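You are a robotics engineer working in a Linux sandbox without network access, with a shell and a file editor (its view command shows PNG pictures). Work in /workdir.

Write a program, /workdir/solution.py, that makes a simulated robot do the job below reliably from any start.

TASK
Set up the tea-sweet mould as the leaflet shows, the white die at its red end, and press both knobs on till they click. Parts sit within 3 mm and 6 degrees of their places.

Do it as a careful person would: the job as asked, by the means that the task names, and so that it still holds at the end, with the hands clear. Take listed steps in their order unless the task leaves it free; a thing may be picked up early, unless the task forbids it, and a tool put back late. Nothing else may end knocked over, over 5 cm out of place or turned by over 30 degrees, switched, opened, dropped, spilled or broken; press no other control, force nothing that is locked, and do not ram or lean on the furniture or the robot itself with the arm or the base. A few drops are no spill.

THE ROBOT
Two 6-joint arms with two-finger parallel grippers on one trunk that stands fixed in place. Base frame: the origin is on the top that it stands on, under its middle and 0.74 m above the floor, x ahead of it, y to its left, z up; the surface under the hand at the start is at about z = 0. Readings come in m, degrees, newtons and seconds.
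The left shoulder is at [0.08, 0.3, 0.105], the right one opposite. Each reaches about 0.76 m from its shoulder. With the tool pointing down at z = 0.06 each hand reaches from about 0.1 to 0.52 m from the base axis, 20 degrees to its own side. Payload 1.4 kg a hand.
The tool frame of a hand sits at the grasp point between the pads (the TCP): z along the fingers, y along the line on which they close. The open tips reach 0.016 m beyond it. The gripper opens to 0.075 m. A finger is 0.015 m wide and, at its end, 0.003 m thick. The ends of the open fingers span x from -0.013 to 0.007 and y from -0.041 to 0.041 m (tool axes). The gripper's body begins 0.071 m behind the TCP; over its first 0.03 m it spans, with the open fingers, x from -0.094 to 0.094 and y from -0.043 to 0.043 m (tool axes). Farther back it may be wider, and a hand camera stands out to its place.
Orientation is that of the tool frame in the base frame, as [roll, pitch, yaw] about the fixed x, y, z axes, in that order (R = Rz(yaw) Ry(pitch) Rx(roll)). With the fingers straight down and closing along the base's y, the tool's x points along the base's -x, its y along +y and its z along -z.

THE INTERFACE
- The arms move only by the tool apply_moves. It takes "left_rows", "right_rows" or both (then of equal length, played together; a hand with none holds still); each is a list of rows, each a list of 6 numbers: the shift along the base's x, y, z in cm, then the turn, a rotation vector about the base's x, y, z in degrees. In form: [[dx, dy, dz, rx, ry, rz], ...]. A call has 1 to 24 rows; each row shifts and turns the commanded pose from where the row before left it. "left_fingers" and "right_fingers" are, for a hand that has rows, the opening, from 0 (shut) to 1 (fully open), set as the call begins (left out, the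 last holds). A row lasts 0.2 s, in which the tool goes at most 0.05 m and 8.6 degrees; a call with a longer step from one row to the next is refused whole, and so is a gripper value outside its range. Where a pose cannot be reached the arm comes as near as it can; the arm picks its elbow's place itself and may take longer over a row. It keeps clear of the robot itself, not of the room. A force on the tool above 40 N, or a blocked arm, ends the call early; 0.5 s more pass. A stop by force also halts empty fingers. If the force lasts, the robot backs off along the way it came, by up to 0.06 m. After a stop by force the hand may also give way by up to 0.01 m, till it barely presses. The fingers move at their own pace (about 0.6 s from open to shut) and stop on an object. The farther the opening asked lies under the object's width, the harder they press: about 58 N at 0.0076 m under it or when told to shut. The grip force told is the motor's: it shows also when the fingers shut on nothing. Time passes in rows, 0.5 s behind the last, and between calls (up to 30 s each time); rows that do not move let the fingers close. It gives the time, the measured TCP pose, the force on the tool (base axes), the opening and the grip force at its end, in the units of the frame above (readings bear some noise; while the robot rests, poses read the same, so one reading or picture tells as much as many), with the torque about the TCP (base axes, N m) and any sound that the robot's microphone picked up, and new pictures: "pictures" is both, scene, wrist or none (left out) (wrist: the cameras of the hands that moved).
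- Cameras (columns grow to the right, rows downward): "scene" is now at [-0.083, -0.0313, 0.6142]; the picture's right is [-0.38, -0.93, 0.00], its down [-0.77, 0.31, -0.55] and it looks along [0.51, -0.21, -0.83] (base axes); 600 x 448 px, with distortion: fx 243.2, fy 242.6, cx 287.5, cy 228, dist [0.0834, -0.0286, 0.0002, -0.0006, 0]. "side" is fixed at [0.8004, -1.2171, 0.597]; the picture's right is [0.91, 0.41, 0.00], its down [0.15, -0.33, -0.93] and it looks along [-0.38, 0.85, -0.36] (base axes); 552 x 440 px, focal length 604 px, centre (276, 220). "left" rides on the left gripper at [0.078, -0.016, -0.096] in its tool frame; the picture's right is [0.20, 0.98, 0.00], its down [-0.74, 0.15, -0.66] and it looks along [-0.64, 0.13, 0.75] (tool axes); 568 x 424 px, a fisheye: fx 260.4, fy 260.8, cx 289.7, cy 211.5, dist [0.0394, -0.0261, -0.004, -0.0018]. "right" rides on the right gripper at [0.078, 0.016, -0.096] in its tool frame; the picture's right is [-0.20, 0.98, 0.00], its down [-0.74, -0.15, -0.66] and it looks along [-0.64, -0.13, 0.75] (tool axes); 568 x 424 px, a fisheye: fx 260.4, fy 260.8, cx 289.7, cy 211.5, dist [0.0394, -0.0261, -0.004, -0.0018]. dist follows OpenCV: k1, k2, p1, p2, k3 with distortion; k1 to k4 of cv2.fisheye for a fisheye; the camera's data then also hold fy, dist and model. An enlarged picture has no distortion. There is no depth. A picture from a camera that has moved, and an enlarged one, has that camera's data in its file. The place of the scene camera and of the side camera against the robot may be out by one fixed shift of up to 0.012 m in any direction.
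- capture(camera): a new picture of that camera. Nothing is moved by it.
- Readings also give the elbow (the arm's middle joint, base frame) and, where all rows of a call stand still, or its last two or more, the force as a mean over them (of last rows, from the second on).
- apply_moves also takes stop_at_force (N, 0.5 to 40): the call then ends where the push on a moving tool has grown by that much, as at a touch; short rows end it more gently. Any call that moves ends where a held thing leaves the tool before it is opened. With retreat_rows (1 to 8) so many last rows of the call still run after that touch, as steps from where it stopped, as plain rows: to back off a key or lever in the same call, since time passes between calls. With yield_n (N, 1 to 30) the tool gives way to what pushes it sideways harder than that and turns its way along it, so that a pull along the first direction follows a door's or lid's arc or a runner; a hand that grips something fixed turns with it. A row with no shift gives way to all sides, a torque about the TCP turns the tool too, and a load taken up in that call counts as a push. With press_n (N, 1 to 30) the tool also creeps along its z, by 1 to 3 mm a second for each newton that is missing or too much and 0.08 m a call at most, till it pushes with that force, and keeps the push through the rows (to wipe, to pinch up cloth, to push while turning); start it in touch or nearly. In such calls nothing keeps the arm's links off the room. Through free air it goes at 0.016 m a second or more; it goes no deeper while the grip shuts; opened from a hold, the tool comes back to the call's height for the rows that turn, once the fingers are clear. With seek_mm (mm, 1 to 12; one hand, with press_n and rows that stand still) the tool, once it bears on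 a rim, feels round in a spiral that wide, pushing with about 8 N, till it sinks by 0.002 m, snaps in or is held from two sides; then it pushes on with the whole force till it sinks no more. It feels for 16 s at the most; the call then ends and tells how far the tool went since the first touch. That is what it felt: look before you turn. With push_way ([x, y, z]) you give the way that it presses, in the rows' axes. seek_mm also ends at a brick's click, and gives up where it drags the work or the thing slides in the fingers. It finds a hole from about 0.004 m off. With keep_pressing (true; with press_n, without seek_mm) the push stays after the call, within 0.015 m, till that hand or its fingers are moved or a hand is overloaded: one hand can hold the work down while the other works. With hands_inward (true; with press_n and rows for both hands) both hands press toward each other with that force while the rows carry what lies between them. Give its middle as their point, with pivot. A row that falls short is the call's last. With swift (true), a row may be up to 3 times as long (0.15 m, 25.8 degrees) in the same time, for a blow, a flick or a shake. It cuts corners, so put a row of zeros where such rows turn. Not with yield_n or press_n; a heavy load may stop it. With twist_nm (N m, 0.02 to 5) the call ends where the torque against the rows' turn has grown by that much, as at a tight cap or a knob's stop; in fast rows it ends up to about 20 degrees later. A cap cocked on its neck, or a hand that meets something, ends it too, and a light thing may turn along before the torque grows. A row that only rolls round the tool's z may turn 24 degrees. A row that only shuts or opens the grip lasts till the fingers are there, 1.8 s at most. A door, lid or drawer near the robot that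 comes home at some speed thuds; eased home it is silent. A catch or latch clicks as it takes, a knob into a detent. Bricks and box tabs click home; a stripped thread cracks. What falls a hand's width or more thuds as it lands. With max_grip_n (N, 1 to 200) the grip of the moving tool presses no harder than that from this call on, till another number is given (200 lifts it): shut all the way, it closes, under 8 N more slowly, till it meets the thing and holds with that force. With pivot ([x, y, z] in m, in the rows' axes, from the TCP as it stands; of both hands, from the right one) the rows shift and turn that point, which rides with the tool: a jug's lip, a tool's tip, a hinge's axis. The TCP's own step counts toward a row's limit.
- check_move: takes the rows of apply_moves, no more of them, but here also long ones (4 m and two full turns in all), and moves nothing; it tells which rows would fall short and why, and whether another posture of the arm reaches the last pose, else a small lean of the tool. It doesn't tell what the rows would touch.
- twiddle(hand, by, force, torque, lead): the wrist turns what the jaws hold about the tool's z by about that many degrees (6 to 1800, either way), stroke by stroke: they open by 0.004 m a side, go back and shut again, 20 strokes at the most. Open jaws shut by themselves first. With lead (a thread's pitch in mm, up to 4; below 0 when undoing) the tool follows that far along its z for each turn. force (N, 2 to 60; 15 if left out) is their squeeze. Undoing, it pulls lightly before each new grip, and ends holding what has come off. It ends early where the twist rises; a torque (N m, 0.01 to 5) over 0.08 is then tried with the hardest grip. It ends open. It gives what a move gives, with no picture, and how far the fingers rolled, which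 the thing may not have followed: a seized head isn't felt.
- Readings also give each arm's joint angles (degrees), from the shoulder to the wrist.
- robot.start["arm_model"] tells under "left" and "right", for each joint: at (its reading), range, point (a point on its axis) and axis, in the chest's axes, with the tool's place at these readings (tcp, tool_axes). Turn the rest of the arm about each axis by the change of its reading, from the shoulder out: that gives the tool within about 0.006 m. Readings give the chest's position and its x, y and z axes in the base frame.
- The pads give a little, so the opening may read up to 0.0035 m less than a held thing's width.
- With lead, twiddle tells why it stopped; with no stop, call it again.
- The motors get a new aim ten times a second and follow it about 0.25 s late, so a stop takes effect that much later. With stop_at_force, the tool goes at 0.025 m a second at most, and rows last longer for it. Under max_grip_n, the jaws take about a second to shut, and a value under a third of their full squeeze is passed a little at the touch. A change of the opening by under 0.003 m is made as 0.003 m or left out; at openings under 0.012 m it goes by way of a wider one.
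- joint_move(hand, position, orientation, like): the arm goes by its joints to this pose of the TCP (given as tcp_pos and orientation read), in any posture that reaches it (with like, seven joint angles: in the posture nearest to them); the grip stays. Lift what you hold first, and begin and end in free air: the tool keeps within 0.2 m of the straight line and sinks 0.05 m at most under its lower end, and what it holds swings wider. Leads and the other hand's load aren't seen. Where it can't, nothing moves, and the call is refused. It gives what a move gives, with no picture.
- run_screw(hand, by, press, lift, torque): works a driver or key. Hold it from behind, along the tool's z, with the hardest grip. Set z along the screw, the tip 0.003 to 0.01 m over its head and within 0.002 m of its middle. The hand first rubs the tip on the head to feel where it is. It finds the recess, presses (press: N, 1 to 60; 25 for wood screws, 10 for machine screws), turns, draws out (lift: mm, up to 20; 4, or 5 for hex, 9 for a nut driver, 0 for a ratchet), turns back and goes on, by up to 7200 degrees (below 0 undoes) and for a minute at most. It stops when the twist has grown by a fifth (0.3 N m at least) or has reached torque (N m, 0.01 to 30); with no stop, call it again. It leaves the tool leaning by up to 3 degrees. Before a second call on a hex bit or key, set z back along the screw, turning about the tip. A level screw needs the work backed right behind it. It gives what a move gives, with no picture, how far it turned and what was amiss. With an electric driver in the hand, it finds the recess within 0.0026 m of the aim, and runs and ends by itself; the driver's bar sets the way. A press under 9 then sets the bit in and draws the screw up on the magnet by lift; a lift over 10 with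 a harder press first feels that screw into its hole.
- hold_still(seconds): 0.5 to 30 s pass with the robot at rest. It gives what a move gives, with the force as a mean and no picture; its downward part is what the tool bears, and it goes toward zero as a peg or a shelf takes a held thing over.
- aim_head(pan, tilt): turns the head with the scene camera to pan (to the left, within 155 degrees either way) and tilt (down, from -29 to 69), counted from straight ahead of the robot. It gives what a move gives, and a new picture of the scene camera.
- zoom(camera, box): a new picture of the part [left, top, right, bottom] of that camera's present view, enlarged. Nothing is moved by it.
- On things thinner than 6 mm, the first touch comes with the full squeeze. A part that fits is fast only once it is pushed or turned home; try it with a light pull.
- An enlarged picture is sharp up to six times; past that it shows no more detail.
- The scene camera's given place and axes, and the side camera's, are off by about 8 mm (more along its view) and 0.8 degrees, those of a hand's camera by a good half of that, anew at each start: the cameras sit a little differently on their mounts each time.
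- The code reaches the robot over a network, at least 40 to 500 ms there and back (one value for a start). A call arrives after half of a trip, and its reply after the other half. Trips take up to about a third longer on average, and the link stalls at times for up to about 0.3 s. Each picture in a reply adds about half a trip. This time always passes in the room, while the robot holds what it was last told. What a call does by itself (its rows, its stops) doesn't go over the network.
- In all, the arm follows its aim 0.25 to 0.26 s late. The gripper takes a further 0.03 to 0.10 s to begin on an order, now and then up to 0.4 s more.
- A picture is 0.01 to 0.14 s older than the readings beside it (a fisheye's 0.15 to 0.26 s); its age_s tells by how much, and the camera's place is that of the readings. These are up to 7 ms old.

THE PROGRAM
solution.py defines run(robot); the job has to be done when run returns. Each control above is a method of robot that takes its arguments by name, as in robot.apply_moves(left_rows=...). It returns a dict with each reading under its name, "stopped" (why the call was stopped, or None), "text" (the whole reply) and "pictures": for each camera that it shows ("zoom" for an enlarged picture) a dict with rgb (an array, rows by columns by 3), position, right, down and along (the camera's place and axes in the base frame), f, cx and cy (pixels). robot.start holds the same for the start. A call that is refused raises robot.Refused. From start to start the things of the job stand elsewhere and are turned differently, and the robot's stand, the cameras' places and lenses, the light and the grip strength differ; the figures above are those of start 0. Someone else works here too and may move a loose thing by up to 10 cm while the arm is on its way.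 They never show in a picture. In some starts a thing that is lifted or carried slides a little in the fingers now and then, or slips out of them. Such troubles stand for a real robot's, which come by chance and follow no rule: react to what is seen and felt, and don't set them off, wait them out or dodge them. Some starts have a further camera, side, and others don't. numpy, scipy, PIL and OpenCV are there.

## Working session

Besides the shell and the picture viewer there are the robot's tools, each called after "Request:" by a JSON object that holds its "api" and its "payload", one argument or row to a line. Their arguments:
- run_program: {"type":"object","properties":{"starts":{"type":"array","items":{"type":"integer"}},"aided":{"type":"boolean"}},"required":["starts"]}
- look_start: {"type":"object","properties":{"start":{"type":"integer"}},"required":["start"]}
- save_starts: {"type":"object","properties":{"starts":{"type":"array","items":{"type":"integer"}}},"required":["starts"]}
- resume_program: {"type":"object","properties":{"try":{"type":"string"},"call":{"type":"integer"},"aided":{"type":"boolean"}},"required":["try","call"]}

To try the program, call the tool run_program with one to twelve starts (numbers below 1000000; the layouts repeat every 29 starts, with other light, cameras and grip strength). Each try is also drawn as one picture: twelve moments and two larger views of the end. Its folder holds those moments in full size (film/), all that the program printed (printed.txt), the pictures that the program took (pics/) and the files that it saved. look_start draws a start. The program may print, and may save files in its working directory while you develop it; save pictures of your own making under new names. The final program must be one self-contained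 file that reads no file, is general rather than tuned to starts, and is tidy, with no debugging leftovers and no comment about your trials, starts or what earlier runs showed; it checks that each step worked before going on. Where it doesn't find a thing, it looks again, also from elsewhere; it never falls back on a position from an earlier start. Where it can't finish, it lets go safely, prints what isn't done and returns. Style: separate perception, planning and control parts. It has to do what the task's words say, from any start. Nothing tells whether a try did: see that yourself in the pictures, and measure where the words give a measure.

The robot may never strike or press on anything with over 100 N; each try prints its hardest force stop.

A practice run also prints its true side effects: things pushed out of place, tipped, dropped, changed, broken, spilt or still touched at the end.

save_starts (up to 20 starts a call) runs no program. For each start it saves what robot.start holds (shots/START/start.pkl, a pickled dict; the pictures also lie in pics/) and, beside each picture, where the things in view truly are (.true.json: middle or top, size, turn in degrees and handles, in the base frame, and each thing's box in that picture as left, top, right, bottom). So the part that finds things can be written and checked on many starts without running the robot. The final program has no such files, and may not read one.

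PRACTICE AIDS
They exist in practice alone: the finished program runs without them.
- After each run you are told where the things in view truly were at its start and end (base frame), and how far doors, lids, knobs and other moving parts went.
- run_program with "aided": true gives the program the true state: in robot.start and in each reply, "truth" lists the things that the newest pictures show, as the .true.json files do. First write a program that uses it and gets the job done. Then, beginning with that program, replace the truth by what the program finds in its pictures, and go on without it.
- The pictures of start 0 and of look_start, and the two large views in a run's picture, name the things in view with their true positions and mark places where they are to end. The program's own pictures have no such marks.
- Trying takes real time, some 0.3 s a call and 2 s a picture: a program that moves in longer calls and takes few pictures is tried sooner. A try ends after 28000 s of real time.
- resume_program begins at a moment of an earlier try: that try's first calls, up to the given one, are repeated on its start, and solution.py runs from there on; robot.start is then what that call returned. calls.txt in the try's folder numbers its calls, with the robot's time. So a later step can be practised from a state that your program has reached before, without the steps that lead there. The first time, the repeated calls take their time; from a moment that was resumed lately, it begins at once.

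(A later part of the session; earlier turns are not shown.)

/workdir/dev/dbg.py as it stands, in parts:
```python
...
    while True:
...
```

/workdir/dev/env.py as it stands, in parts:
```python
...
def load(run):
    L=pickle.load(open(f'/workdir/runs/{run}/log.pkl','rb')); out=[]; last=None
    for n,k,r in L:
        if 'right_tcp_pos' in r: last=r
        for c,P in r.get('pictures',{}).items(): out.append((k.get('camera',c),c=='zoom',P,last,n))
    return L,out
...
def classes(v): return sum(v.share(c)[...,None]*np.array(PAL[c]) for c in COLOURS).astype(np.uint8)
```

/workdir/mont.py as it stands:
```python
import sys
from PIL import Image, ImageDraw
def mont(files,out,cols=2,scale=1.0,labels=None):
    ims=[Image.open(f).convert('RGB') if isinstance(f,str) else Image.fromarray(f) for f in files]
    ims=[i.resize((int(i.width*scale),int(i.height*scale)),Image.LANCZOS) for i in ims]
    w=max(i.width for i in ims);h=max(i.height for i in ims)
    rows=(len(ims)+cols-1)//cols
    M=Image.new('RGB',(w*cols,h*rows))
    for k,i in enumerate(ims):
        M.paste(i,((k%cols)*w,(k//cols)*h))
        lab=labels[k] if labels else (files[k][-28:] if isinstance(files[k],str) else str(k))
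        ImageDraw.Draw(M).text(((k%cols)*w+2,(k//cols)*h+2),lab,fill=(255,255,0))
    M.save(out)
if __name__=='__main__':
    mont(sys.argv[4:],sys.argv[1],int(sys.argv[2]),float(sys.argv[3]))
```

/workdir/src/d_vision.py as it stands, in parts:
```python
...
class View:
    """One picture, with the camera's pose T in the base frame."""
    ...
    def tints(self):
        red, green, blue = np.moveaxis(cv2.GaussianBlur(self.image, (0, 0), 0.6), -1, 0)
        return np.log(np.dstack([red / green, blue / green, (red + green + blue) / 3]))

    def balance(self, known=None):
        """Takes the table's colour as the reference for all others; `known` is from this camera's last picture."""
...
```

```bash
        """The best way to bring a part to its seat: in one go, or by way of one of the bare `spots`."""
        kind, goal, start = part.kind, self.world.mould @ step.seat, part.T
        picks = [(arm, hold, cost, *self.picking(arm, part, hold, 1.5 * (last is not None and arm is last.arm)))
                 for arm in self.arms for cost, hold in holds(kind)]
        picks = [Transfer(cost + more - 0.6 * (last is not None and arm is last.arm and np.allclose(hold, last.hold)),
                          arm, hold, T, None) for arm, hold, cost, more, T in picks if T is not None]
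        part.T = None
        plans = [Transfer(pick.cost + self.placing(pick.arm, kind, pick.hold, goal, step.entry)[0],
                          pick.arm, pick.hold, pick.pick, None) for pick in picks]
        if picks and min(plan.cost for plan in plans) > 5:
            first = min(picks, key=lambda pick: pick.cost)
            cost, spot = self.stopover(first.arm, kind, first.hold, spots, step)
            if spot is not None and gap(spot, start) > 0.05 or start[2, 2] < 0.5:
                plans.append(Transfer(first.cost + cost + 2, first.arm, first.hold, first.pick, spot))
        part.T = start
        best = min(plans, key=lambda plan: plan.cost, default=None)
        return best if best and np.isfinite(best.cost) else None

    def stopover(self, arm, kind, hold, spots, step):
        """A bare place where this arm can set the part down, and from where it is best brought to its seat."""
        upright = next(holds(kind))[1]
        goal = self.world.mould @ step.seat
        taker = min(self.arms, key=lambda each: min(cost + self.placing(each, kind, other, goal, step.entry)[0]
                                                    for cost, other in holds(kind)))
        feet = np.array([each.model.kinematics.foot for each in (arm, taker)])
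        awkward = (abs(np.linalg.norm(spots[:, None] - feet, axis=2) - 0.33) ** 2).sum(1)
        obstacles, best, tried = self.obstacles(), (np.inf, None), []
        for spot in spots[np.argsort(awkward)]:
            if len(tried) == 8:
                break
            if any(np.linalg.norm(spot - other) < 0.03 for other in tried):
                continue
            radial = np.arctan2(*(spot - feet[1])[1::-1])
            T = flat_pose(*spot[:2], kind.depth(np.eye(3)), radial)
            if self.clearance(apply(T, kind.skin), obstacles) > 0.03:
                tried.append(spot)
                cost = self.placing(arm, kind, hold, T, 0.0)[0] + self.placing(taker, kind, upright, T, 0.0)[0]
                best = min(best, (cost, T), key=lambda option: option[0])
        return best

    # ----- ways -----

    def route(self, arm, goal, load=np.zeros((0, 3))):
        """Joint angles that lead up, over and down to the joint angles `goal`. `load` are points in the tool frame."""
        model, skin, obstacles = arm.model, np.vstack([Hand(arm.opening).skin(), load]), self.obstacles()

        def rise(q, height):
            T = model.tool(q)
            lift = height - apply(T, skin)[:, 2].min()
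            return [q] + [model.nearest_joints(shifted(T, UP * z)) for z in np.linspace(0, lift, max(int(lift / 0.015) + 2, 1))[1:]]

        def drawn_in(q):
            return np.r_[q[0], 5 * DEG, 100 * DEG, 68 * DEG, np.pi / 2, q[5]]

        best = (-np.inf, None)
        for height, draw_in in itertools.product((TRAVEL_HEIGHT, TRAVEL_HEIGHT + 0.04), ((), (0,), (1,), (0, 1))):
            up, down = rise(arm.q, height), rise(goal, height)[::-1]
            over = between([up[-1], *(drawn_in((up[-1], down[0])[end]) for end in draw_in), down[0]], 6 * DEG)
            rooms = [self.clearance(apply(model.tool(q), skin), obstacles) for q in over]
            spare = min(rooms) - min(rooms[0], rooms[-1], 15 * MM)
            if spare > best[0]:
                best = (spare, up + over + down)
            if spare > -MM:
                break
        return best[1]

    def viewpoints(self, arm):
        """Joint angles from which the hand's camera sees the mould, the best first, then ever more different ones."""
        model, mould, skin, obstacles = arm.model, self.world.mould, Hand(MAX_OPENING).skin(), self.obstacles()
        marks = apply(mould, line((-190, 0, MOULD_TOP), (190, 0, MOULD_TOP), 20)[0])
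        options = []
        for along, turn, (tilt, lean, z) in itertools.product(np.arange(-0.24, 0.2, 0.06), (-75, -40, 0, 40, 75), (
                (0, 0, 0.14), (10, 10, 0.17), (10, -10, 0.15), (25, 0, 0.16), (-12, 0, 0.14))):
            place = apply(mould, (along, 0, z))
            radial = np.arctan2(*(place - model.kinematics.foot)[1::-1])
            T = pose(rot(UP * radial) @ rot(-Y * tilt * DEG) @ hand_attitude(turn * DEG, 0, lean * DEG), place)
            x, y, depth = apply(inv(T @ model.given_mount), marks).T
            seen = ((np.hypot(x, y) < 1.3 * depth) & (-0.75 * depth < y) & (y < 0.1 * depth) & (depth < 0.3)).sum()
            if seen >= 11 and self.strain(model, T) < 3 and self.clearance(apply(T, skin), obstacles) > 0.035:
                options.append((seen, model.joints(T)))
        chosen = [max(options, key=lambda option: option[0] - abs(option[1][5]))[1]] if options else []
        while 0 < len(chosen) < min(len(options), 10):
            chosen.append(max(options, key=lambda option: min(
                np.linalg.norm((option[1] - q) * (1.5, 1, 1, 1, 2, 0.6)) for q in chosen))[1])
        return chosen

    @staticmethod
    def parking(arm):
        foot = arm.model.kinematics.foot
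        side = np.sign(foot[1])
        return arm.model.joints(pose(hand_attitude(side * 70 * DEG), foot + (0.09, side * 0.25, 0.15)))


def between(postures, step):
    """The postures, with more between them so that no joint moves farther than `step` at a time."""
    path = [postures[0]]
    for a, b in zip(postures, postures[1:]):
        path += list(np.linspace(a, b, int(np.ceil(abs(b - a).max() / step)) + 1)[1:])
    return path
E
cat > src/g_arm.py <<'E'
# =====================================================================================================
# Control
# =====================================================================================================

class Mishap(Exception):
    """A step did not go as planned."""


class Arm:
    """Moves one arm to true poses, and keeps its readings."""

    ROWS = 24
    SHAKE = np.radians((0.8, 1.1, -1.0, 0.8, 0.9, 0.9))

    def __init__(self, robot, hand):
        self.robot, self.hand = robot, hand
        self.model = ArmModel(robot.start, hand)
        self.take(robot.start)
        self.command = self.model.read_pose(robot.start)
        self.bias = np.zeros(6)

    def take(self, reply):
        self.reply = reply
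        self.q = self.model.kinematics.inverse(self.model.read_pose(reply))
        self.opening = reply[self.hand + "_gripper_width"]

    @property
    def tool(self):
        return self.model.tool(self.q)

    def call(self, rows, **options):
        """Plays rows, and tells why they were stopped, if they were."""
        self.take(self.robot.apply_moves(**{self.hand + "_rows": [list(map(float, row)) for row in rows]}, **options))
        if self.reply["stopped"] or "press_n" in options:
            dbg("stopped", [], [], self.reply["stopped"], [l for l in self.reply["text"].splitlines() if not l.startswith(("left_", "right_", "chest", "head", "t:", "right j", "left j"))]) #DBG
            self.command = self.model.read_pose(self.reply)
        return self.reply["stopped"]

    def play(self, postures, **options):
        """Commands one posture per row."""
        for i in range(0, len(postures), self.ROWS):
            rows = []
            for T in map(self.model.kinematics.forward, postures[i:i + self.ROWS]):
                rows.append(np.r_[(T[:3, 3] - self.command[:3, 3]) * 100, np.degrees(rotvec(T @ inv(self.command)))])
                self.command = T
            if self.call(rows, **options):
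                return self.reply["stopped"]
        return None

    def follow(self, path, pace=0.028, **options):
        """Goes along a path of postures, at most `pace` metres a row."""
        path = np.array(between([self.model.kinematics.inverse(self.command), *(q + self.bias for q in path)], 3 * DEG))
        poses = [self.model.kinematics.forward(q) for q in path]
        lengths = [max(gap(a, b), np.linalg.norm(rotvec(inv(a) @ b)) * 0.25, 1e-9) for a, b in zip(poses, poses[1:])]
        run = np.r_[0, np.cumsum(lengths)]
        marks = np.linspace(0, run[-1], int(np.ceil(run[-1] / pace)) + 1)[1:]
        postures = list(np.stack([np.interp(marks, run, joint) for joint in path.T], -1))
        return self.play(postures + [path[-1]] * 2, **options)

    def straight(self, T, **options):
        """Goes to a true tool pose in a straight line."""
        start = self.tool
        turn, shift = rotvec(T @ inv(start)), T[:3, 3] - start[:3, 3]
        shares = np.linspace(0, 1, int(np.linalg.norm(shift) / 0.01) + 2)[1:]
        return self.follow([self.model.nearest_joints(pose(rot(turn * s) @ start[:3, :3], start[:3, 3] + shift * s))
                            for s in shares], **options)

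    def shaken(self, postures, first=1.0, last=0.2):
        """The postures with a fading shake, which frees the joints from their friction, and a rest at the end."""
        sizes = np.linspace(first, last, len(postures)) * (-1) ** np.arange(len(postures))
        return [q + self.bias + self.SHAKE * size for q, size in zip(postures, sizes)] + [postures[-1] + self.bias] * 2

    def settle(self, T, tolerance, tries=3):
        """Comes to rest within `tolerance` of a true tool pose in free air."""
        goal = self.model.joints(T)
        if gap(self.tool, T) > 6 * MM or abs(goal - self.q).max() > 2 * DEG:
            if self.straight(T, pace=0.01):
                return self.reply["stopped"]
        for _ in range(tries):
            if self.play(self.shaken([goal] * 18)):
                return self.reply["stopped"]
            self.bias = np.clip(self.bias + 0.7 * (goal - self.q), -1.2 * DEG, 1.2 * DEG)
            dbg("settle", [], [], (self.tool[:3, 3] - T[:3, 3]) * 1000, np.degrees(self.q - goal)) #DBG
            if gap(self.tool, T) < tolerance:
                break
        return None

    def grip(self, opening):
        return self.call(np.zeros((4, 6)), **{self.hand + "_fingers": float(np.clip(opening / MAX_OPENING, 0, 1))})
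E
cat > src/h_job.py <<'E'
class Job:
    HOVER = 0.065

    def __init__(self, robot):
        self.robot = robot
        self.steps = leaflet_steps()
        self.world = World(self.steps)
        self.arms = [Arm(robot, "right"), Arm(robot, "left")]
        self.eyes = Eyes(robot, self.world)
        self.planner = Planner(self.world, self.arms)
        self.active = None      # the arm that is out over the table

    # ----- getting about -----

    def travel(self, arm, q, load=np.zeros((0, 3))):
        if self.active not in (None, arm):
            self.park()
        self.active = arm
        if arm.follow(self.planner.route(arm, q, load)):
            raise Mishap("the arm was stopped on its way")

    def park(self):
        if self.active:
            self.travel(self.active, self.planner.parking(self.active))
            self.active = None

    def prepare(self):
        for arm in self.arms:
            T = arm.model.tool(self.planner.parking(arm))
            arm.take(self.robot.joint_move(hand=arm.hand, position=T[:3, 3].tolist(), orientation=to_euler(T).tolist()))
            arm.command = T
        self.robot.aim_head(pan=-15, tilt=58)
        if not self.eyes.find_fixtures():
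            raise Mishap("the mould and its leaflet are not in sight")
        self.calibrate(self.arms[0], (0.02, 0.02, 2 * DEG))
        self.park()
        self.eyes.register_scene()
        self.eyes.survey()
        self.calibrate(self.arms[1], (0.002, 0.002, 0.4 * DEG))

    def calibrate(self, arm, mould_spread):
        guess, moulds, fingers = self.world.mould, [], []
        for q in self.planner.viewpoints(arm):
            self.travel(arm, q)
            self.eyes.sight_mould(arm, moulds, fingers)
            if moulds:
                self.world.move_mould(calibrate(arm.model, moulds, fingers, guess, mould_spread))
            if len(moulds) == 6:
                break
        dbg("calibrated", [], [], len(moulds), len(fingers), np.degrees(arm.model.offsets), untwist(arm.model.mount_error) * S6, self.world.mould[:2, 3] * 1000, yaw_of(self.world.mould) / DEG) #DBG
        if len(moulds) < 3:
            raise Mishap(f"the {arm.hand} hand's camera does not find the mould")

    # ----- one part -----

    def pick(self, part, step):
        """Takes the part, and gives the plan that it was taken for."""
        plan = None
        for _ in range(5):
            last, plan = plan, self.planner.transfer(part, step, self.eyes.bare, plan)
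            if plan is None:
                raise Mishap(f"no hand can take the {part.kind.name}")
            arm = plan.arm
            dbg("plan " + part.kind.name, [], [], arm.hand, round(plan.cost, 2), np.degrees(arm.model.joints(plan.pick)), "tilt", np.degrees(np.arcsin(plan.hold[0, 2])), plan.hold[:3, 3] * 1000, None if plan.spot is None else plan.spot[:3, 3]) #DBG
            if last and last.arm is arm and gap(last.pick, plan.pick) < 0.02 and np.linalg.norm(rotvec(inv(last.pick) @ plan.pick)) < 0.3:
                break
            self.travel(arm, arm.model.nearest_joints(shifted(plan.pick, UP * self.HOVER)))
            if abs(arm.opening - wide_opening(part.kind)) > 3 * MM:
                arm.grip(wide_opening(part.kind))
            if not self.eyes.look_at(arm, part):
                raise Mishap(f"the {part.kind.name} is not where it was")
        else:
            raise Mishap(f"the {part.kind.name} does not stay in one place")
        if (arm.straight(shifted(plan.pick, UP * 0.05)) or arm.straight(shifted(plan.pick, UP * 2 * MM), pace=0.01, stop_at_force=20)
                or arm.settle(plan.pick, 2 * MM, 2)):
            raise Mishap(f"the hand met something on its way to the {part.kind.name}")
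        arm.grip(0)
        dbg("grip", [], [], arm.opening * 1000, arm.reply[arm.hand + "_gripper_force"], (arm.tool[:3, 3] - plan.pick[:3, 3]) * 1000) #DBG
        if abs(arm.opening - part.kind.width + 1.5 * MM) > 3 * MM:
            raise Mishap(f"the fingers missed the {part.kind.name}")
        plan.hold = plan.hold @ inv(plan.pick) @ arm.tool
        plan.hold[1, 3] = 0
        part.T = None
        return plan

    def carry(self, arm, kind, hold, goal, entry, above):
        """Brings the held part over `goal`, and gives the turn of it that the hand is set for."""
        T = self.planner.placing(arm, kind, hold, goal, entry)[1]
        if T is None:
            raise Mishap(f"the hand has no room to set the {kind.name} down")
        self.travel(arm, arm.model.nearest_joints(shifted(T, above)), apply(inv(hold), kind.skin))
        return inv(goal) @ T @ inv(hold)

    def let_go(self, arm, kind):
        arm.play(arm.shaken([arm.q - arm.bias] * 2, 0, 0))
        arm.grip(loose_opening(kind))
        arm.straight(shifted(arm.tool, UP * self.HOVER), pace=0.012)

    def set_down(self, arm, part, hold, spot):
        turn = self.carry(arm, part.kind, hold, spot, 0.0, UP * 0.02)
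        T = spot @ turn @ hold
        arm.settle(shifted(T, UP * 5 * MM), 3 * MM, 1)
        arm.play(arm.shaken([arm.model.joints(shifted(T, UP * z * MM)) for z in np.linspace(5, -3, 12)], 0.6, 0.3))
        part.T = self.eyes.at_rest(part.kind, arm.tool @ inv(hold))
        dbg("set down", [], [], part.T[:3, 3] * 1000, arm.reply[arm.hand + "_contact_force"]) #DBG
        self.let_go(arm, part.kind)

    def insert(self, arm, part, hold, step):
        kind, mould = part.kind, self.world.mould
        aside = mould[:3, 1] * -0.055 * (kind is BOARD)
        seat = step.seat @ self.carry(arm, kind, hold, mould @ step.seat, step.entry, UP * (step.entry + 0.018) + aside)
        spread = spreads(6, 1.5)
        for attempt in range(5):
            grip, base = self.eyes.inspect(arm, kind, hold, mould, spread)
            hold, mould, spread = inv(grip.T) @ arm.tool, base.T, spreads(1, 0.3)
            goal = mould @ seat @ hold
            miss = untwist(inv(mould @ seat) @ grip.T)
            dbg("aim", [], [], miss * S6) #DBG
            if attempt and np.linalg.norm(miss[:2]) < 0.6 * MM:
                break
            arm.settle(shifted(goal, mould[:3, 2] * (step.entry + 3.5 * MM)), 0.5 * MM, 2)
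        self.world.move_mould(mould)
        heights = np.r_[np.linspace(step.entry + 3 * MM, step.entry - 4 * MM, 10), np.linspace(step.entry - 4 * MM, -3 * MM, 12)]
        arm.play(arm.shaken([arm.model.joints(shifted(goal, mould[:3, 2] * z)) for z in heights], 0.7, 0.7))
        dbg("pushed", [], [], untwist(inv(mould @ seat) @ arm.tool @ inv(hold)) * S6, arm.reply[arm.hand + "_contact_force"]) #DBG
        if (arm.tool[:3, 3] - goal[:3, 3]) @ mould[:3, 2] > 2.5 * MM and kind is not KNOB:
            arm.call(np.zeros((10, 6)), press_n=10, seek_mm=4, push_way=[0, 0, -1])
            dbg("sought", [], [], untwist(inv(mould @ seat) @ arm.tool @ inv(hold)) * S6, arm.reply[arm.hand + "_contact_force"]) #DBG
        if kind is KNOB:
            arm.call(np.zeros((16, 6)), press_n=25, push_way=[0, 0, -1])
            dbg("pressed", [], [], untwist(inv(mould @ seat) @ arm.tool @ inv(hold)) * S6, arm.reply[arm.hand + "_contact_force"]) #DBG
        self.let_go(arm, kind)
        found = self.eyes.check(arm, part, seat)
        part.seat = seat
        self.world.move_mould(self.world.mould)

    def do(self, step):
        for _ in range(4):
            goal = self.world.mould @ step.seat
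            part = min((part for part in self.world.loose(step.kind) if part.T is not None), key=lambda part: gap(part.T, goal))
            plan = self.pick(part, step)
            if plan.spot is None:
                return self.insert(plan.arm, part, plan.hold, step)
            self.set_down(plan.arm, part, plan.hold, plan.spot)

    def run(self):
        self.prepare()
        for step in self.steps:
            self.do(step)
        self.park()


def run(robot):
    robot = dbg_wrap(robot) #DBG
    Job(robot).run()
E
cat > dev/dbg.py <<'E'
"""Development hooks: log, overlays, record and replay."""
import sys,os,pickle,time,json,glob,numpy as np,cv2
np.set_printoptions(linewidth=220,suppress=True,precision=2,legacy='1.25')
S6=np.array([1e3]*3+[180/np.pi]*3)
STATE={'n':0,'t':0,'k':0,'out':'dbg','pe':None,'save':True}
class Rec:
    def __init__(s,robot):
        s._r=robot; s.Refused=robot.Refused; s.start=robot.start; s.f=open('log.pkl','wb'); s._put('start',{},robot.start)
    def _put(s,n,k,r):
        r=dict(r); r['pictures']={c:{a:b for a,b in P.items() if a!='rgb'} for c,P in r.get('pictures',{}).items()}
        pickle.dump((n,k,r),s.f); s.f.flush()
    def __getattr__(s,n):
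        f=getattr(s._r,n)
        def g(**k):
            STATE['n']+=1
            try: r=f(**k)
            except s.Refused as e:
                s._put(n,k,{'refused':str(e)}); print('REFUSED',n,e); raise
            STATE['t']=r.get('t',STATE['t']); s._put(n,k,r); return r
        return g
def read_log(run):
    f=open(f'/workdir/runs/{run}/log.pkl','rb'); L=[]
    while True:
        try: L.append(pickle.load(f))
        except EOFError: return L
def with_rgb(run,i,r):
    r=dict(r); r['pictures']={c:dict(P,rgb=cv2.imread(f'/workdir/runs/{run}/pics/{i:03d}_{c}.png')[...,::-1].copy()) for c,P in r.get('pictures',{}).items()}; return r
class End(BaseException): pass
class Replay:
    class Refused(Exception): pass
    def __init__(s,run): s.run=run; s.L=read_log(run); s.i=0; s.start=with_rgb(run,0,s.L[0][2]); STATE['n']=0; STATE['k']=0
    def __getattr__(s,n):
        def g(**k):
            j=s.i+1
            while j<len(s.L) and s.L[j][0]=='apply_moves' and n!='apply_moves': j+=1
            if j>=len(s.L): raise End()
            if n=='apply_moves' and s.L[j][0]!=n: return s.last
            if s.L[j][0]!=n: print('diverged',n,s.L[j][0]); raise End()
            s.i=STATE['n']=j; r=s.L[j][2]
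            if 'refused' in r: raise s.Refused(r['refused'])
            if 't' in r: s.last=r
            return with_rgb(s.run,j,r)
        return g
def dbg_wrap(robot): return robot if isinstance(robot,Replay) else Rec(robot)
def dbg(tag,views,items,*args,unhide=False):
    print(f"[{STATE['n']} {STATE['t']:.0f}s] {tag}:",*[round(a,2) if isinstance(a,float) else a for a in args],flush=True)
    if not views or not STATE['save']: return
    pe=sys._getframe(1).f_globals['project_edges']; ims=[]
    for v in views:
        im=np.clip(v.image-4,0,255); im=np.where((v.hidden>0)[...,None],im*.85+[18,0,18],im).astype(np.uint8); h=v.hidden
        if unhide: v.hidden=v.blind
        for shape,T in items:
            for q in pe(v,T,shape)[1]: cv2.circle(im,tuple((q*8).round().astype(int).tolist()),5,(0,255,255),-1,cv2.LINE_AA,3)
        v.hidden=h; ims.append(im)
    H=max(i.shape[0] for i in ims); ims=[np.pad(i,((0,H-i.shape[0]),(0,600-i.shape[1]),(0,0))) for i in ims]
    im=np.hstack(ims) if len(ims)<6 else np.vstack([np.hstack(ims[:3]),np.hstack(ims[3:6])])
    os.makedirs(STATE['out'],exist_ok=True); cv2.imwrite(f"{STATE['out']}/{STATE['n']:03d}_{tag.replace(' ','_')}.jpg",im[...,::-1],[1,92])
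E
cat > build.py <<'E'
import sys,glob
final=len(sys.argv)>1 and sys.argv[1]=='final'
src='\n\n'.join(open(f).read().strip('\n')+'\n' for f in sorted(glob.glob('/workdir/src/*.py')))
if final: src=''.join(l for l in src.splitlines(True) if '#DBG' not in l)
else: src="import sys; sys.path.insert(0,'/workdir/dev')\nfrom dbg import dbg, dbg_wrap, S6\n"+src
open('/workdir/solution.py','w').write(src); compile(src,'solution.py','exec'); print(len(src.splitlines()),'lines')
E
sed -i 's/^for _f in/from dbg import dbg,dbg_wrap,STATE,Replay,End,read_log,with_rgb\nSTATE["out"]="\/workdir\/v\/dbg"\nfor _f in/' dev/env.py
python build.py
cat > dev/u5.py <<'E'
exec(open('/workdir/dev/env.py').read())
from lay import things
class Fake:
    def __init__(s,st): s.start=st
def truth_job(s):
    st=pickle.load(open(f'shots/{s}/start.pkl','rb')); j=Job(Fake(st)); w=j.world
    for t in things(s):
        n=t['name']; T=flat_pose(*t['centre'],t['yaw']*DEG)
        if 'base' in n: w.mould=levelled(T)
        elif 'leaflet' in n: w.leaflet=levelled(T)@flat_pose(0,-.0965)
        elif 'tray' not in n:
            k=STICK if 'stick' in n else KNOB if 'knob' in n else BOARD if 'board' in n else DIES[DIE_ORDER.index(n.split()[0])]
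            free=[p for p in w.loose(k) if p.T is None]
            if free: free[0].T=T@flat_pose(0,0,0,np.pi/2*(k is STICK))
    if w.leaflet is None: w.leaflet=w.mould@flat_pose(0,.22)
    return j
if __name__=='__main__':
  spots=np.array([(x,y,0) for x in np.arange(.1,.22,.01) for y in np.arange(-.2,.1,.01)]+[(x,y,0) for x in np.arange(.2,.4,.01) for y in np.arange(-.62,-.55,.01)])
  for s in sys.argv[1:]:
    j=truth_job(s); t0=time.time(); out=[len(j.planner.viewpoints(a)) for a in j.arms]
    for step in j.steps:
        ps=[p for p in j.world.loose(step.kind) if p.T is not None]
        if not ps: out.append('?'); continue
        p=min(ps,key=lambda p:gap(p.T,j.world.mould@step.seat)); txt=''
        for _ in range(3):
            pl=j.planner.transfer(p,step,spots)
            if pl is None: txt+=f'NONE{p.T[:2,3]}'; break
            txt+=f"{pl.arm.hand[0]}{np.degrees(np.arcsin(pl.hold[0,2])):.0f}({pl.cost:.0f})"
            if pl.spot is None: break
            p.T=pl.spot; txt+='>'
        out.append(txt); p.seat=step.seat; j.world.move_mould(j.world.mould)
    print(s,*out,f'{time.time()-t0:.0f}s')
E
python dev/u5.py 0 3 12
```

```text
1458 lines
0 10 10 r0(3) r-15(5) l10(2) l10(2) l20(2) r20(2) l30(3) r30(4) r10(1) r10(2) r10(2) 5s
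3 10 9 r38(7) r30(4) r10(2) r10(2) r20(2) r10(2) r30(3) r10(2) r10(2) r10(2) r30(3) 7s
12 10 10 r0(3) r0(2) l10(2) l10(2) l20(2) r20(2) l30(3) r30(4) r10(1) r10(2) r10(2) 5s
```

Request:
{"api": "run_program", "payload": {
  "starts": [0]
}}

```text
start 0: the program crashed; ended at 78 s after 47 calls; force stops 0; side effects: none; picture: runs/008_start0/film.png
truly, at the start (base frame, m): sweet mould base middle [0.27, -0.15, 0.038], turned -94.0 degrees; rest stick middle [0.519, -0.445, 0.011], turned -50.0 degrees; rest stick middle [0.339, -0.449, 0.018], turned 2.0 degrees; white flower die middle [0.337, 0.134, 0.027], turned -91.0 degrees; yellow flower die middle [0.276, 0.199, 0.027], turned -91.0 degrees; green flower die middle [0.467, 0.05, 0.02], turned -44.0 degrees; pink flower die middle [0.275, 0.135, 0.027], turned -91.0 degrees; blue flower die middle [0.4, 0.197, 0.027], turned -91.0 degrees; black flower die middle [0.338, 0.198, 0.027], turned -91.0 degrees; six-hole board middle [0.37, -0.143, 0.01], turned -90.0 degrees; wooden knob middle [0.273, -0.42, 0.02], turned -88.0 degrees; wooden knob middle [0.275, -0.484, 0.02], turned -88.0 degrees; fittings tray middle [0.329, -0.449, 0.006], turned -88.0 degrees; die tray middle [0.337, 0.166, 0.006], turned -91.0 degrees
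truly, at the end (base frame, m): sweet mould base middle [0.27, -0.15, 0.038], turned -94.0 degrees; rest stick middle [0.519, -0.445, 0.011], turned -50.0 degrees; rest stick middle [0.339, -0.449, 0.018], turned 2.0 degrees; white flower die middle [0.337, 0.134, 0.027], turned -91.0 degrees; yellow flower die middle [0.276, 0.199, 0.027], turned -91.0 degrees; green flower die middle [0.467, 0.05, 0.02], turned -44.0 degrees; pink flower die middle [0.275, 0.135, 0.027], turned -91.0 degrees; blue flower die middle [0.4, 0.197, 0.027], turned -91.0 degrees; black flower die middle [0.338, 0.198, 0.027], turned -91.0 degrees; six-hole board middle [0.37, -0.143, 0.01], turned -90.0 degrees; wooden knob middle [0.273, -0.42, 0.02], turned -88.0 degrees; wooden knob middle [0.275, -0.484, 0.02], turned -88.0 degrees; fittings tray middle [0.329, -0.449, 0.006], turned -88.0 degrees; tea-sweet mould leaflet middle [0.622, -0.144, 0.133], turned -90.0 degrees
96 402 [ 8.57  8.02 17.25 -0.38  0.9  -0.05]
[28 39s] survey board: [(0.87, 364.0, -144.0, 6.0, 1), (0.43, 382.0, -438.0, 8.0, 1), (0.39, 501.0, 515.0, 7.0, 1)]
[28 39s] survey stick: [(0.93, 515.0, -447.0, 7.0, 1), (0.91, 337.0, -454.0, 11.0, 1), (0.38, 272.0, -470.0, 15.0, 1)]
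[28 39s] survey knob: [(0.92, 271.0, -426.0, 9.0, 1), (0.92, 274.0, -491.0, 9.0, 1), (0.48, 735.0, -573.0, 17.0, 1), (0.21, 718.0, -786.0, 17.0, 0)]
[28 39s] survey white die: [(0.76, 329.0, 133.0, 22.0, 1), (0.32, 126.0, -384.0, 23.0, 1), (0.25, 268.0, -633.0, 18.0, 0), (0.19, 229.0, -586.0, 18.0, 0)]
[28 39s] survey yellow die: [(0.91, 269.0, 198.0, 20.0, 1), (0.36, 291.0, 3.0, 23.0, 1), (0.34, 265.0, -331.0, 23.0, 1)]
[28 39s] survey green die: [(0.76, 458.0, 49.0, 19.0, 1)]
[28 39s] survey pink die: [(0.72, 267.0, 133.0, 22.0, 1)]
[28 39s] survey blue die: [(0.88, 396.0, 198.0, 17.0, 1), (0.3, -17.0, -37.0, 18.0, 0)]
[28 39s] survey black die: [(0.47, 68.0, -219.0, 17.0, 0), (0.45, 347.0, 206.0, 23.0, 1), (0.41, 733.0, -436.0, 24.0, 1), (0.37, 299.0, -681.0, 18.0, 0)]
[28 39s] survey:
[31 51s] calibration: 377 402 [-10.83  10.58  -3.49  -2.14   1.6    0.74]
[33 54s] calibration: 370 381 [ 2.35 -0.81  9.23 -0.23 -0.65 -0.  ]
[35 57s] calibration: 385 412 [-2.47  3.45 -0.7  -0.45 -0.03 -0.27]
[37 59s] calibration: 304 323 [ 2.17 -2.3   1.61 -0.57 -0.28 -0.33]
[39 63s] calibration: 378 388 [-0.3   0.38  0.26 -0.12  0.13  0.05]
[41 66s] calibration: 376 412 [-0.26  3.41  0.48 -0.32 -0.15  0.17]
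[41 66s] calibrated: 6 6 [ 0.96  0.41 -0.1  -2.37 -0.1  -0.95] [ 1.46 -1.16  0.28  0.16 -0.22 -0.01] [ 275.74 -154.6 ] -94.88
[41 66s] plan stick: right 2.59 [-38.17  21.28 101.75  54.59  89.17  50.49] tilt 0.0 [19.   0.  14.5] None
[46 78s] track stick: 0.65 7.85
[46 78s] track knob: 0.75 11.65
[47 78s] look stick: 0.84 [ 324.05 -495.58  -47.18] [-12.57 -41.74 -58.26] -0.02
Traceback (most recent call last):
  File "solution.py", line 1458, in run
    Job(robot).run()
    ~~~~~~~~~~~~~~^^
  File "solution.py", line 1452, in run
    self.do(step)
    ~~~~~~~^^^^^^
  File "solution.py", line 1444, in do
    plan = self.pick(part, step)
  File "solution.py", line 1365, in pick
    raise Mishap(f"no hand can take the {part.kind.name}")
<run_path>.Mishap: no hand can take the stick
```

```bash
cd /workdir && head -12 runs/008_start0/printed.txt; ls runs/008_start0 runs/008_start0/dbg; python mont.py v/a.png 1 1 runs/008_start0/dbg/047*
```

```text
[4 4s] fixtures: 387 402 [1.9591571, 14.233111]
[6 10s] calibration: 365 390 [ 8.43 -0.68  6.88  1.34  2.22 -1.99]
[8 12s] calibration: 383 393 [ 0.73  1.95 -0.3  -0.52  0.08 -0.39]
[10 16s] calibration: 379 402 [-1.75  4.01  1.27 -0.02  0.16 -0.09]
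[13 23s] calibration: 191 210 [-0.87 -2.71  0.93 -0.5   0.26 -0.03]
[16 30s] calibration: 235 236 [ 1.41  1.34 -1.25 -0.51 -0.21 -0.49]
[18 34s] calibration: 382 401 [ 1.19  1.73 -0.91 -0.36 -0.26 -0.16]
[18 34s] calibrated: 6 6 [ 0.33 -0.15  0.65  1.6   0.73 -1.05] [-1.14  1.86  7.37  0.08 -0.03 -0.61] [ 263.25 -151.01] -93.57
[21 39s] register: 396 402 [ 8.57  8.02 17.25 -0.38  0.9  -0.05]
[28 39s] survey board: [(0.87, 364.0, -144.0, 6.0, 1), (0.43, 382.0, -438.0, 8.0, 1), (0.39, 501.0, 515.0, 7.0, 1)]
[28 39s] survey stick: [(0.93, 515.0, -447.0, 7.0, 1), (0.91, 337.0, -454.0, 11.0, 1), (0.38, 272.0, -470.0, 15.0, 1)]
[28 39s] survey knob: [(0.92, 271.0, -426.0, 9.0, 1), (0.92, 274.0, -491.0, 9.0, 1), (0.48, 735.0, -573.0, 17.0, 1), (0.21, 718.0, -786.0, 17.0, 0)]
runs/008_start0:
calls.txt
dbg
film
film.png
log.pkl
pics
printed.txt
solution.py

runs/008_start0/dbg:
004_fixtures.jpg
006_calibration.jpg
008_calibration.jpg
010_calibration.jpg
013_calibration.jpg
016_calibration.jpg
018_calibration.jpg
021_register.jpg
028_survey.jpg
031_calibration.jpg
033_calibration.jpg
035_calibration.jpg
037_calibration.jpg
039_calibration.jpg
041_calibration.jpg
047_look_stick.jpg
```

View /workdir/v/a.png

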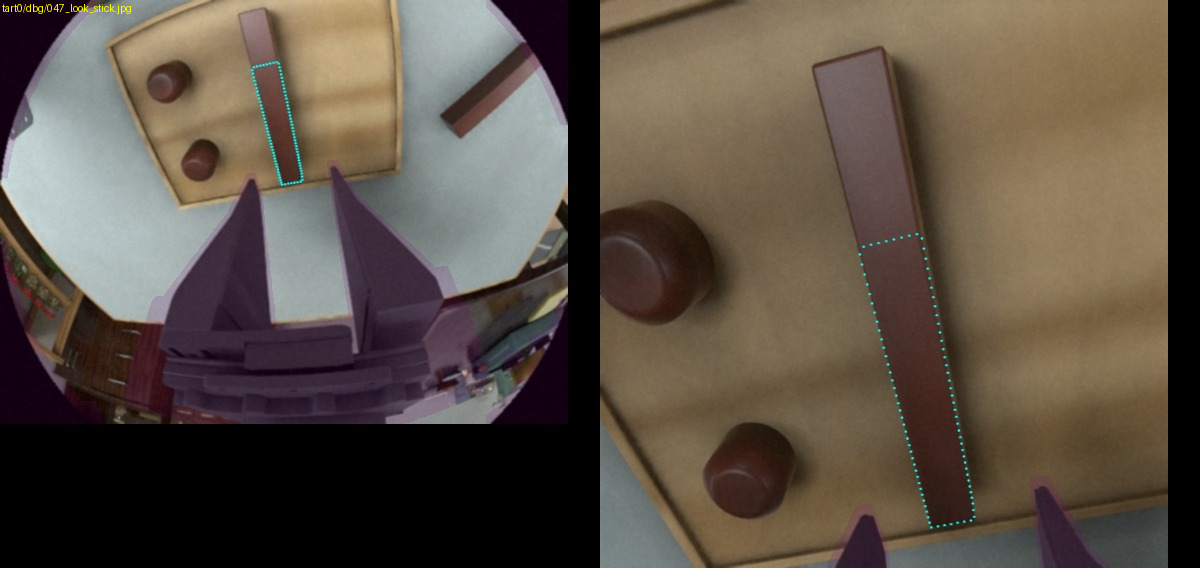

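View /workdir/runs/008_start0/dbg/028_survey.jpg

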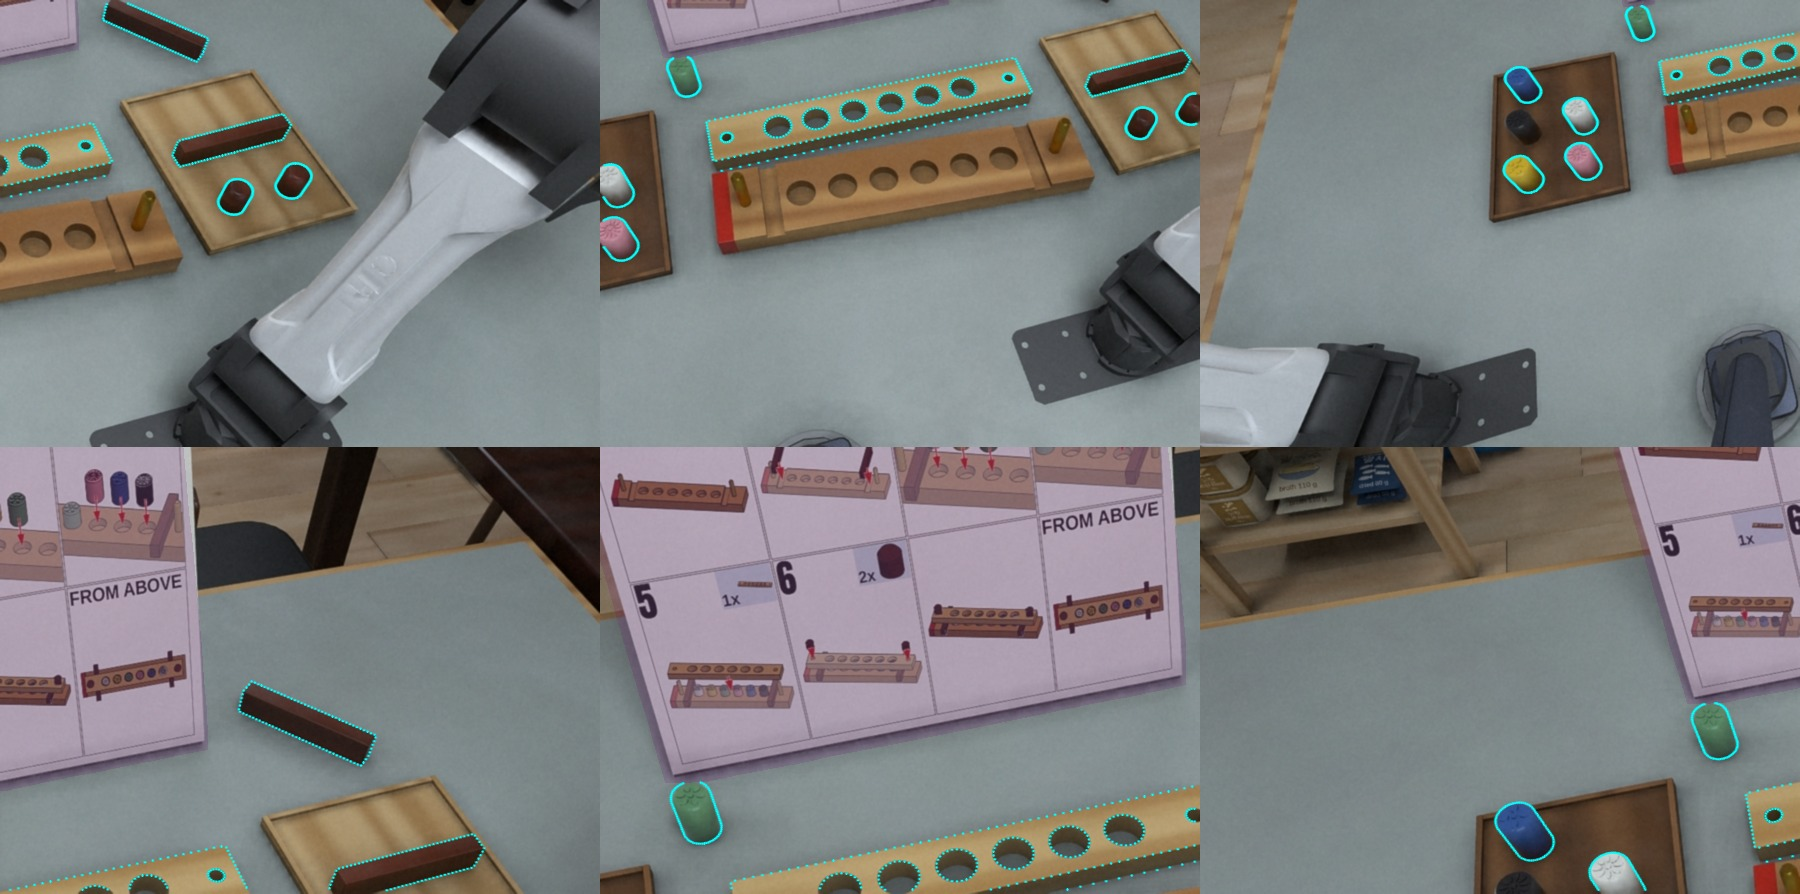

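```bash
cd /workdir && cat > dev/u6.py <<'E'
exec(open('/workdir/dev/env.py').read())
run='008_start0'; L=read_log(run)
def V(i):
    r=with_rgb(run,i,L[i][2]); return View(list(r['pictures'].values())[0])
w=V(22); w.balance(); t=V(25); t.table=w.table; f=V(46); f.balance(); z=V(47); z.table=f.table
print(w.table,f.table)
for v,pts in ((t,[(322,120),(326,135),(316,130),(335,150),(350,130),(380,112),(385,122),(384,157),(388,168)]),(z,[(250,100),(260,160),(280,230),(290,300),(320,400),(340,490),(30,260),(80,260),(140,475),(310,150),(120,200)])):
    for x,y in pts: print((x,y),v.image[y,x].round(),(v.tints()-v.table)[y,x])
up=lambda im:cv2.resize(im,None,fx=3,fy=3,interpolation=cv2.INTER_NEAREST)
mont([up(t.image[50:230,270:450].astype(np.uint8)),up(classes(t)[50:230,270:450]),classes(z)],'v/a.png',3,.9)
E
python dev/u6.py
```

```text
[ WARN:0@0.481] global loadsave.cpp:275 findDecoder imread_('/workdir/runs/008_start0/pics/022_scene.png'): can't open/read file: check file path/integrity
Traceback (most recent call last):
  File "/workdir/dev/u6.py", line 5, in <module>
    w=V(22); w.balance(); t=V(25); t.table=w.table; f=V(46); f.balance(); z=V(47); z.table=f.table
  File "/workdir/dev/u6.py", line 4, in V
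    r=with_rgb(run,i,L[i][2]); return View(list(r['pictures'].values())[0])
  File "/workdir/dev/dbg.py", line 27, in with_rgb
    r=dict(r); r['pictures']={c:dict(P,rgb=cv2.imread(f'/workdir/runs/{run}/pics/{i:03d}_{c}.png')[...,::-1].copy()) for c,P in r.get('pictures',{}).items()}; return r
                                           ~~~~~~~~~~~~~~~~~~~~~~~~~~~~~~~~~~~~~~~~~~~~~~~~~~~~~~~^^^^^^^^^^
TypeError: 'NoneType' object is not subscriptable
```

View /workdir/v/a.png

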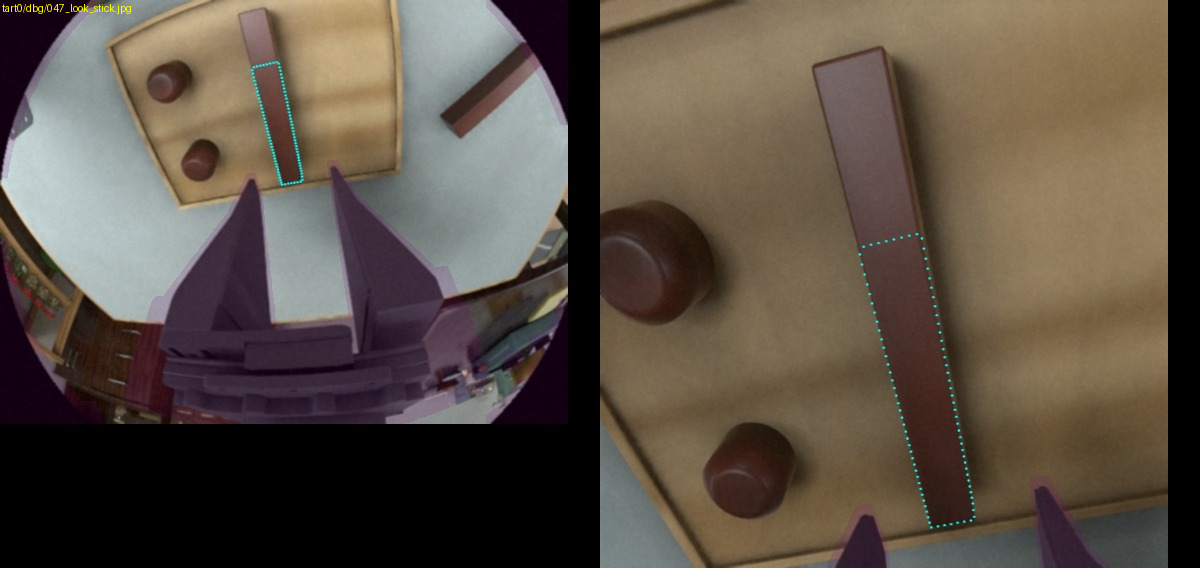

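```bash
cd /workdir && ls runs/008_start0/pics/*.png | xargs -n1 basename | tr '\n' ' '; sed -n 18,30p runs/008_start0/calls.txt
```

```text
000_left.png 000_right.png 000_scene.png 000_side.png 003_scene.png 004_scene.png 007_right.png 009_right.png 012_right.png 016_right.png 020_right.png 023_right.png 025_scene.png 026_zoom.png 027_scene.png 028_zoom.png 029_zoom.png 030_zoom.png 031_zoom.png 032_zoom.png 033_zoom.png 037_left.png 039_left.png 042_left.png 044_left.png 047_left.png 049_left.png 056_right.png 057_zoom.png 18 34.5 s capture
19 39.4 s apply_moves
20 39.5 s capture
21 39.7 s zoom
22 40.1 s capture
23 40.4 s zoom
24 40.5 s zoom
25 40.7 s zoom
26 40.9 s zoom
27 41.1 s zoom
28 41.3 s zoom
29 49.8 s apply_moves
30 50.8 s apply_moves
```

```bash
cd /workdir && python - <<'E'
p='dev/dbg.py'; s=open(p).read()
i=s.index('def read_log'); j=s.index('class End')
s=s[:i]+'''def read_log(run):
    f=open(f'/workdir/runs/{run}/log.pkl','rb'); L=[]; files=[p for p in sorted(glob.glob(f'/workdir/runs/{run}/pics/*.png'),key=lambda p:int(os.path.basename(p).split('_')[0])) if '/000_' not in p]
    while True:
        try: L.append(pickle.load(f))
        except EOFError: return L
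        for c,P in L[-1][2]['pictures'].items(): P['file']=(files.pop(0) if files else None) if len(L)>1 else f'/workdir/runs/{run}/pics/000_{c}.png'
def with_rgb(run,i,r):
    r=dict(r); r['pictures']={c:dict(P,rgb=cv2.imread(P['file'])[...,::-1].copy()) for c,P in r.get('pictures',{}).items()}; return r
'''+s[j:]
open(p,'w').write(s)
E
python dev/u6.py
```

```text
[-0.07  0.01  5.08] [-0.07 -0.    5.19]
(322, 120) [40. 40. 42.] [ 0.08  0.05 -1.39]
(326, 135) [33. 27. 24.] [ 0.28 -0.12 -1.76]
(316, 130) [42. 42. 42.] [ 0.05 -0.01 -1.33]
(335, 150) [93. 70. 51.] [ 0.37 -0.32 -0.82]
(350, 130) [73. 54. 41.] [ 0.38 -0.3  -1.06]
(380, 112) [200. 207. 205.] [ 0.04 -0.02  0.22]
(385, 122) [124. 123. 122.] [ 0.08 -0.02 -0.27]
(384, 157) [196. 141. 156.] [0.4  0.1  0.01]
(388, 168) [143.  99. 110.] [ 0.43  0.1  -0.33]
(250, 100) [120. 103. 103.] [ 0.23  0.   -0.5 ]
(260, 160) [109.  91.  89.] [ 0.25 -0.02 -0.63]
(280, 230) [93. 72. 69.] [ 0.33 -0.04 -0.83]
(290, 300) [83. 57. 53.] [ 0.43 -0.08 -1.02]
(320, 400) [68. 40. 32.] [ 0.58 -0.23 -1.33]
(340, 490) [55. 35. 29.] [ 0.53 -0.18 -1.51]
(30, 260) [67. 48. 45.] [ 0.4  -0.08 -1.21]
(80, 260) [42. 23. 15.] [ 0.68 -0.44 -1.9 ]
(140, 475) [70. 47. 43.] [ 0.46 -0.08 -1.19]
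(310, 150) [56. 43. 27.] [ 0.35 -0.44 -1.43]
(120, 200) [116.  98.  76.] [ 0.24 -0.25 -0.61]
```

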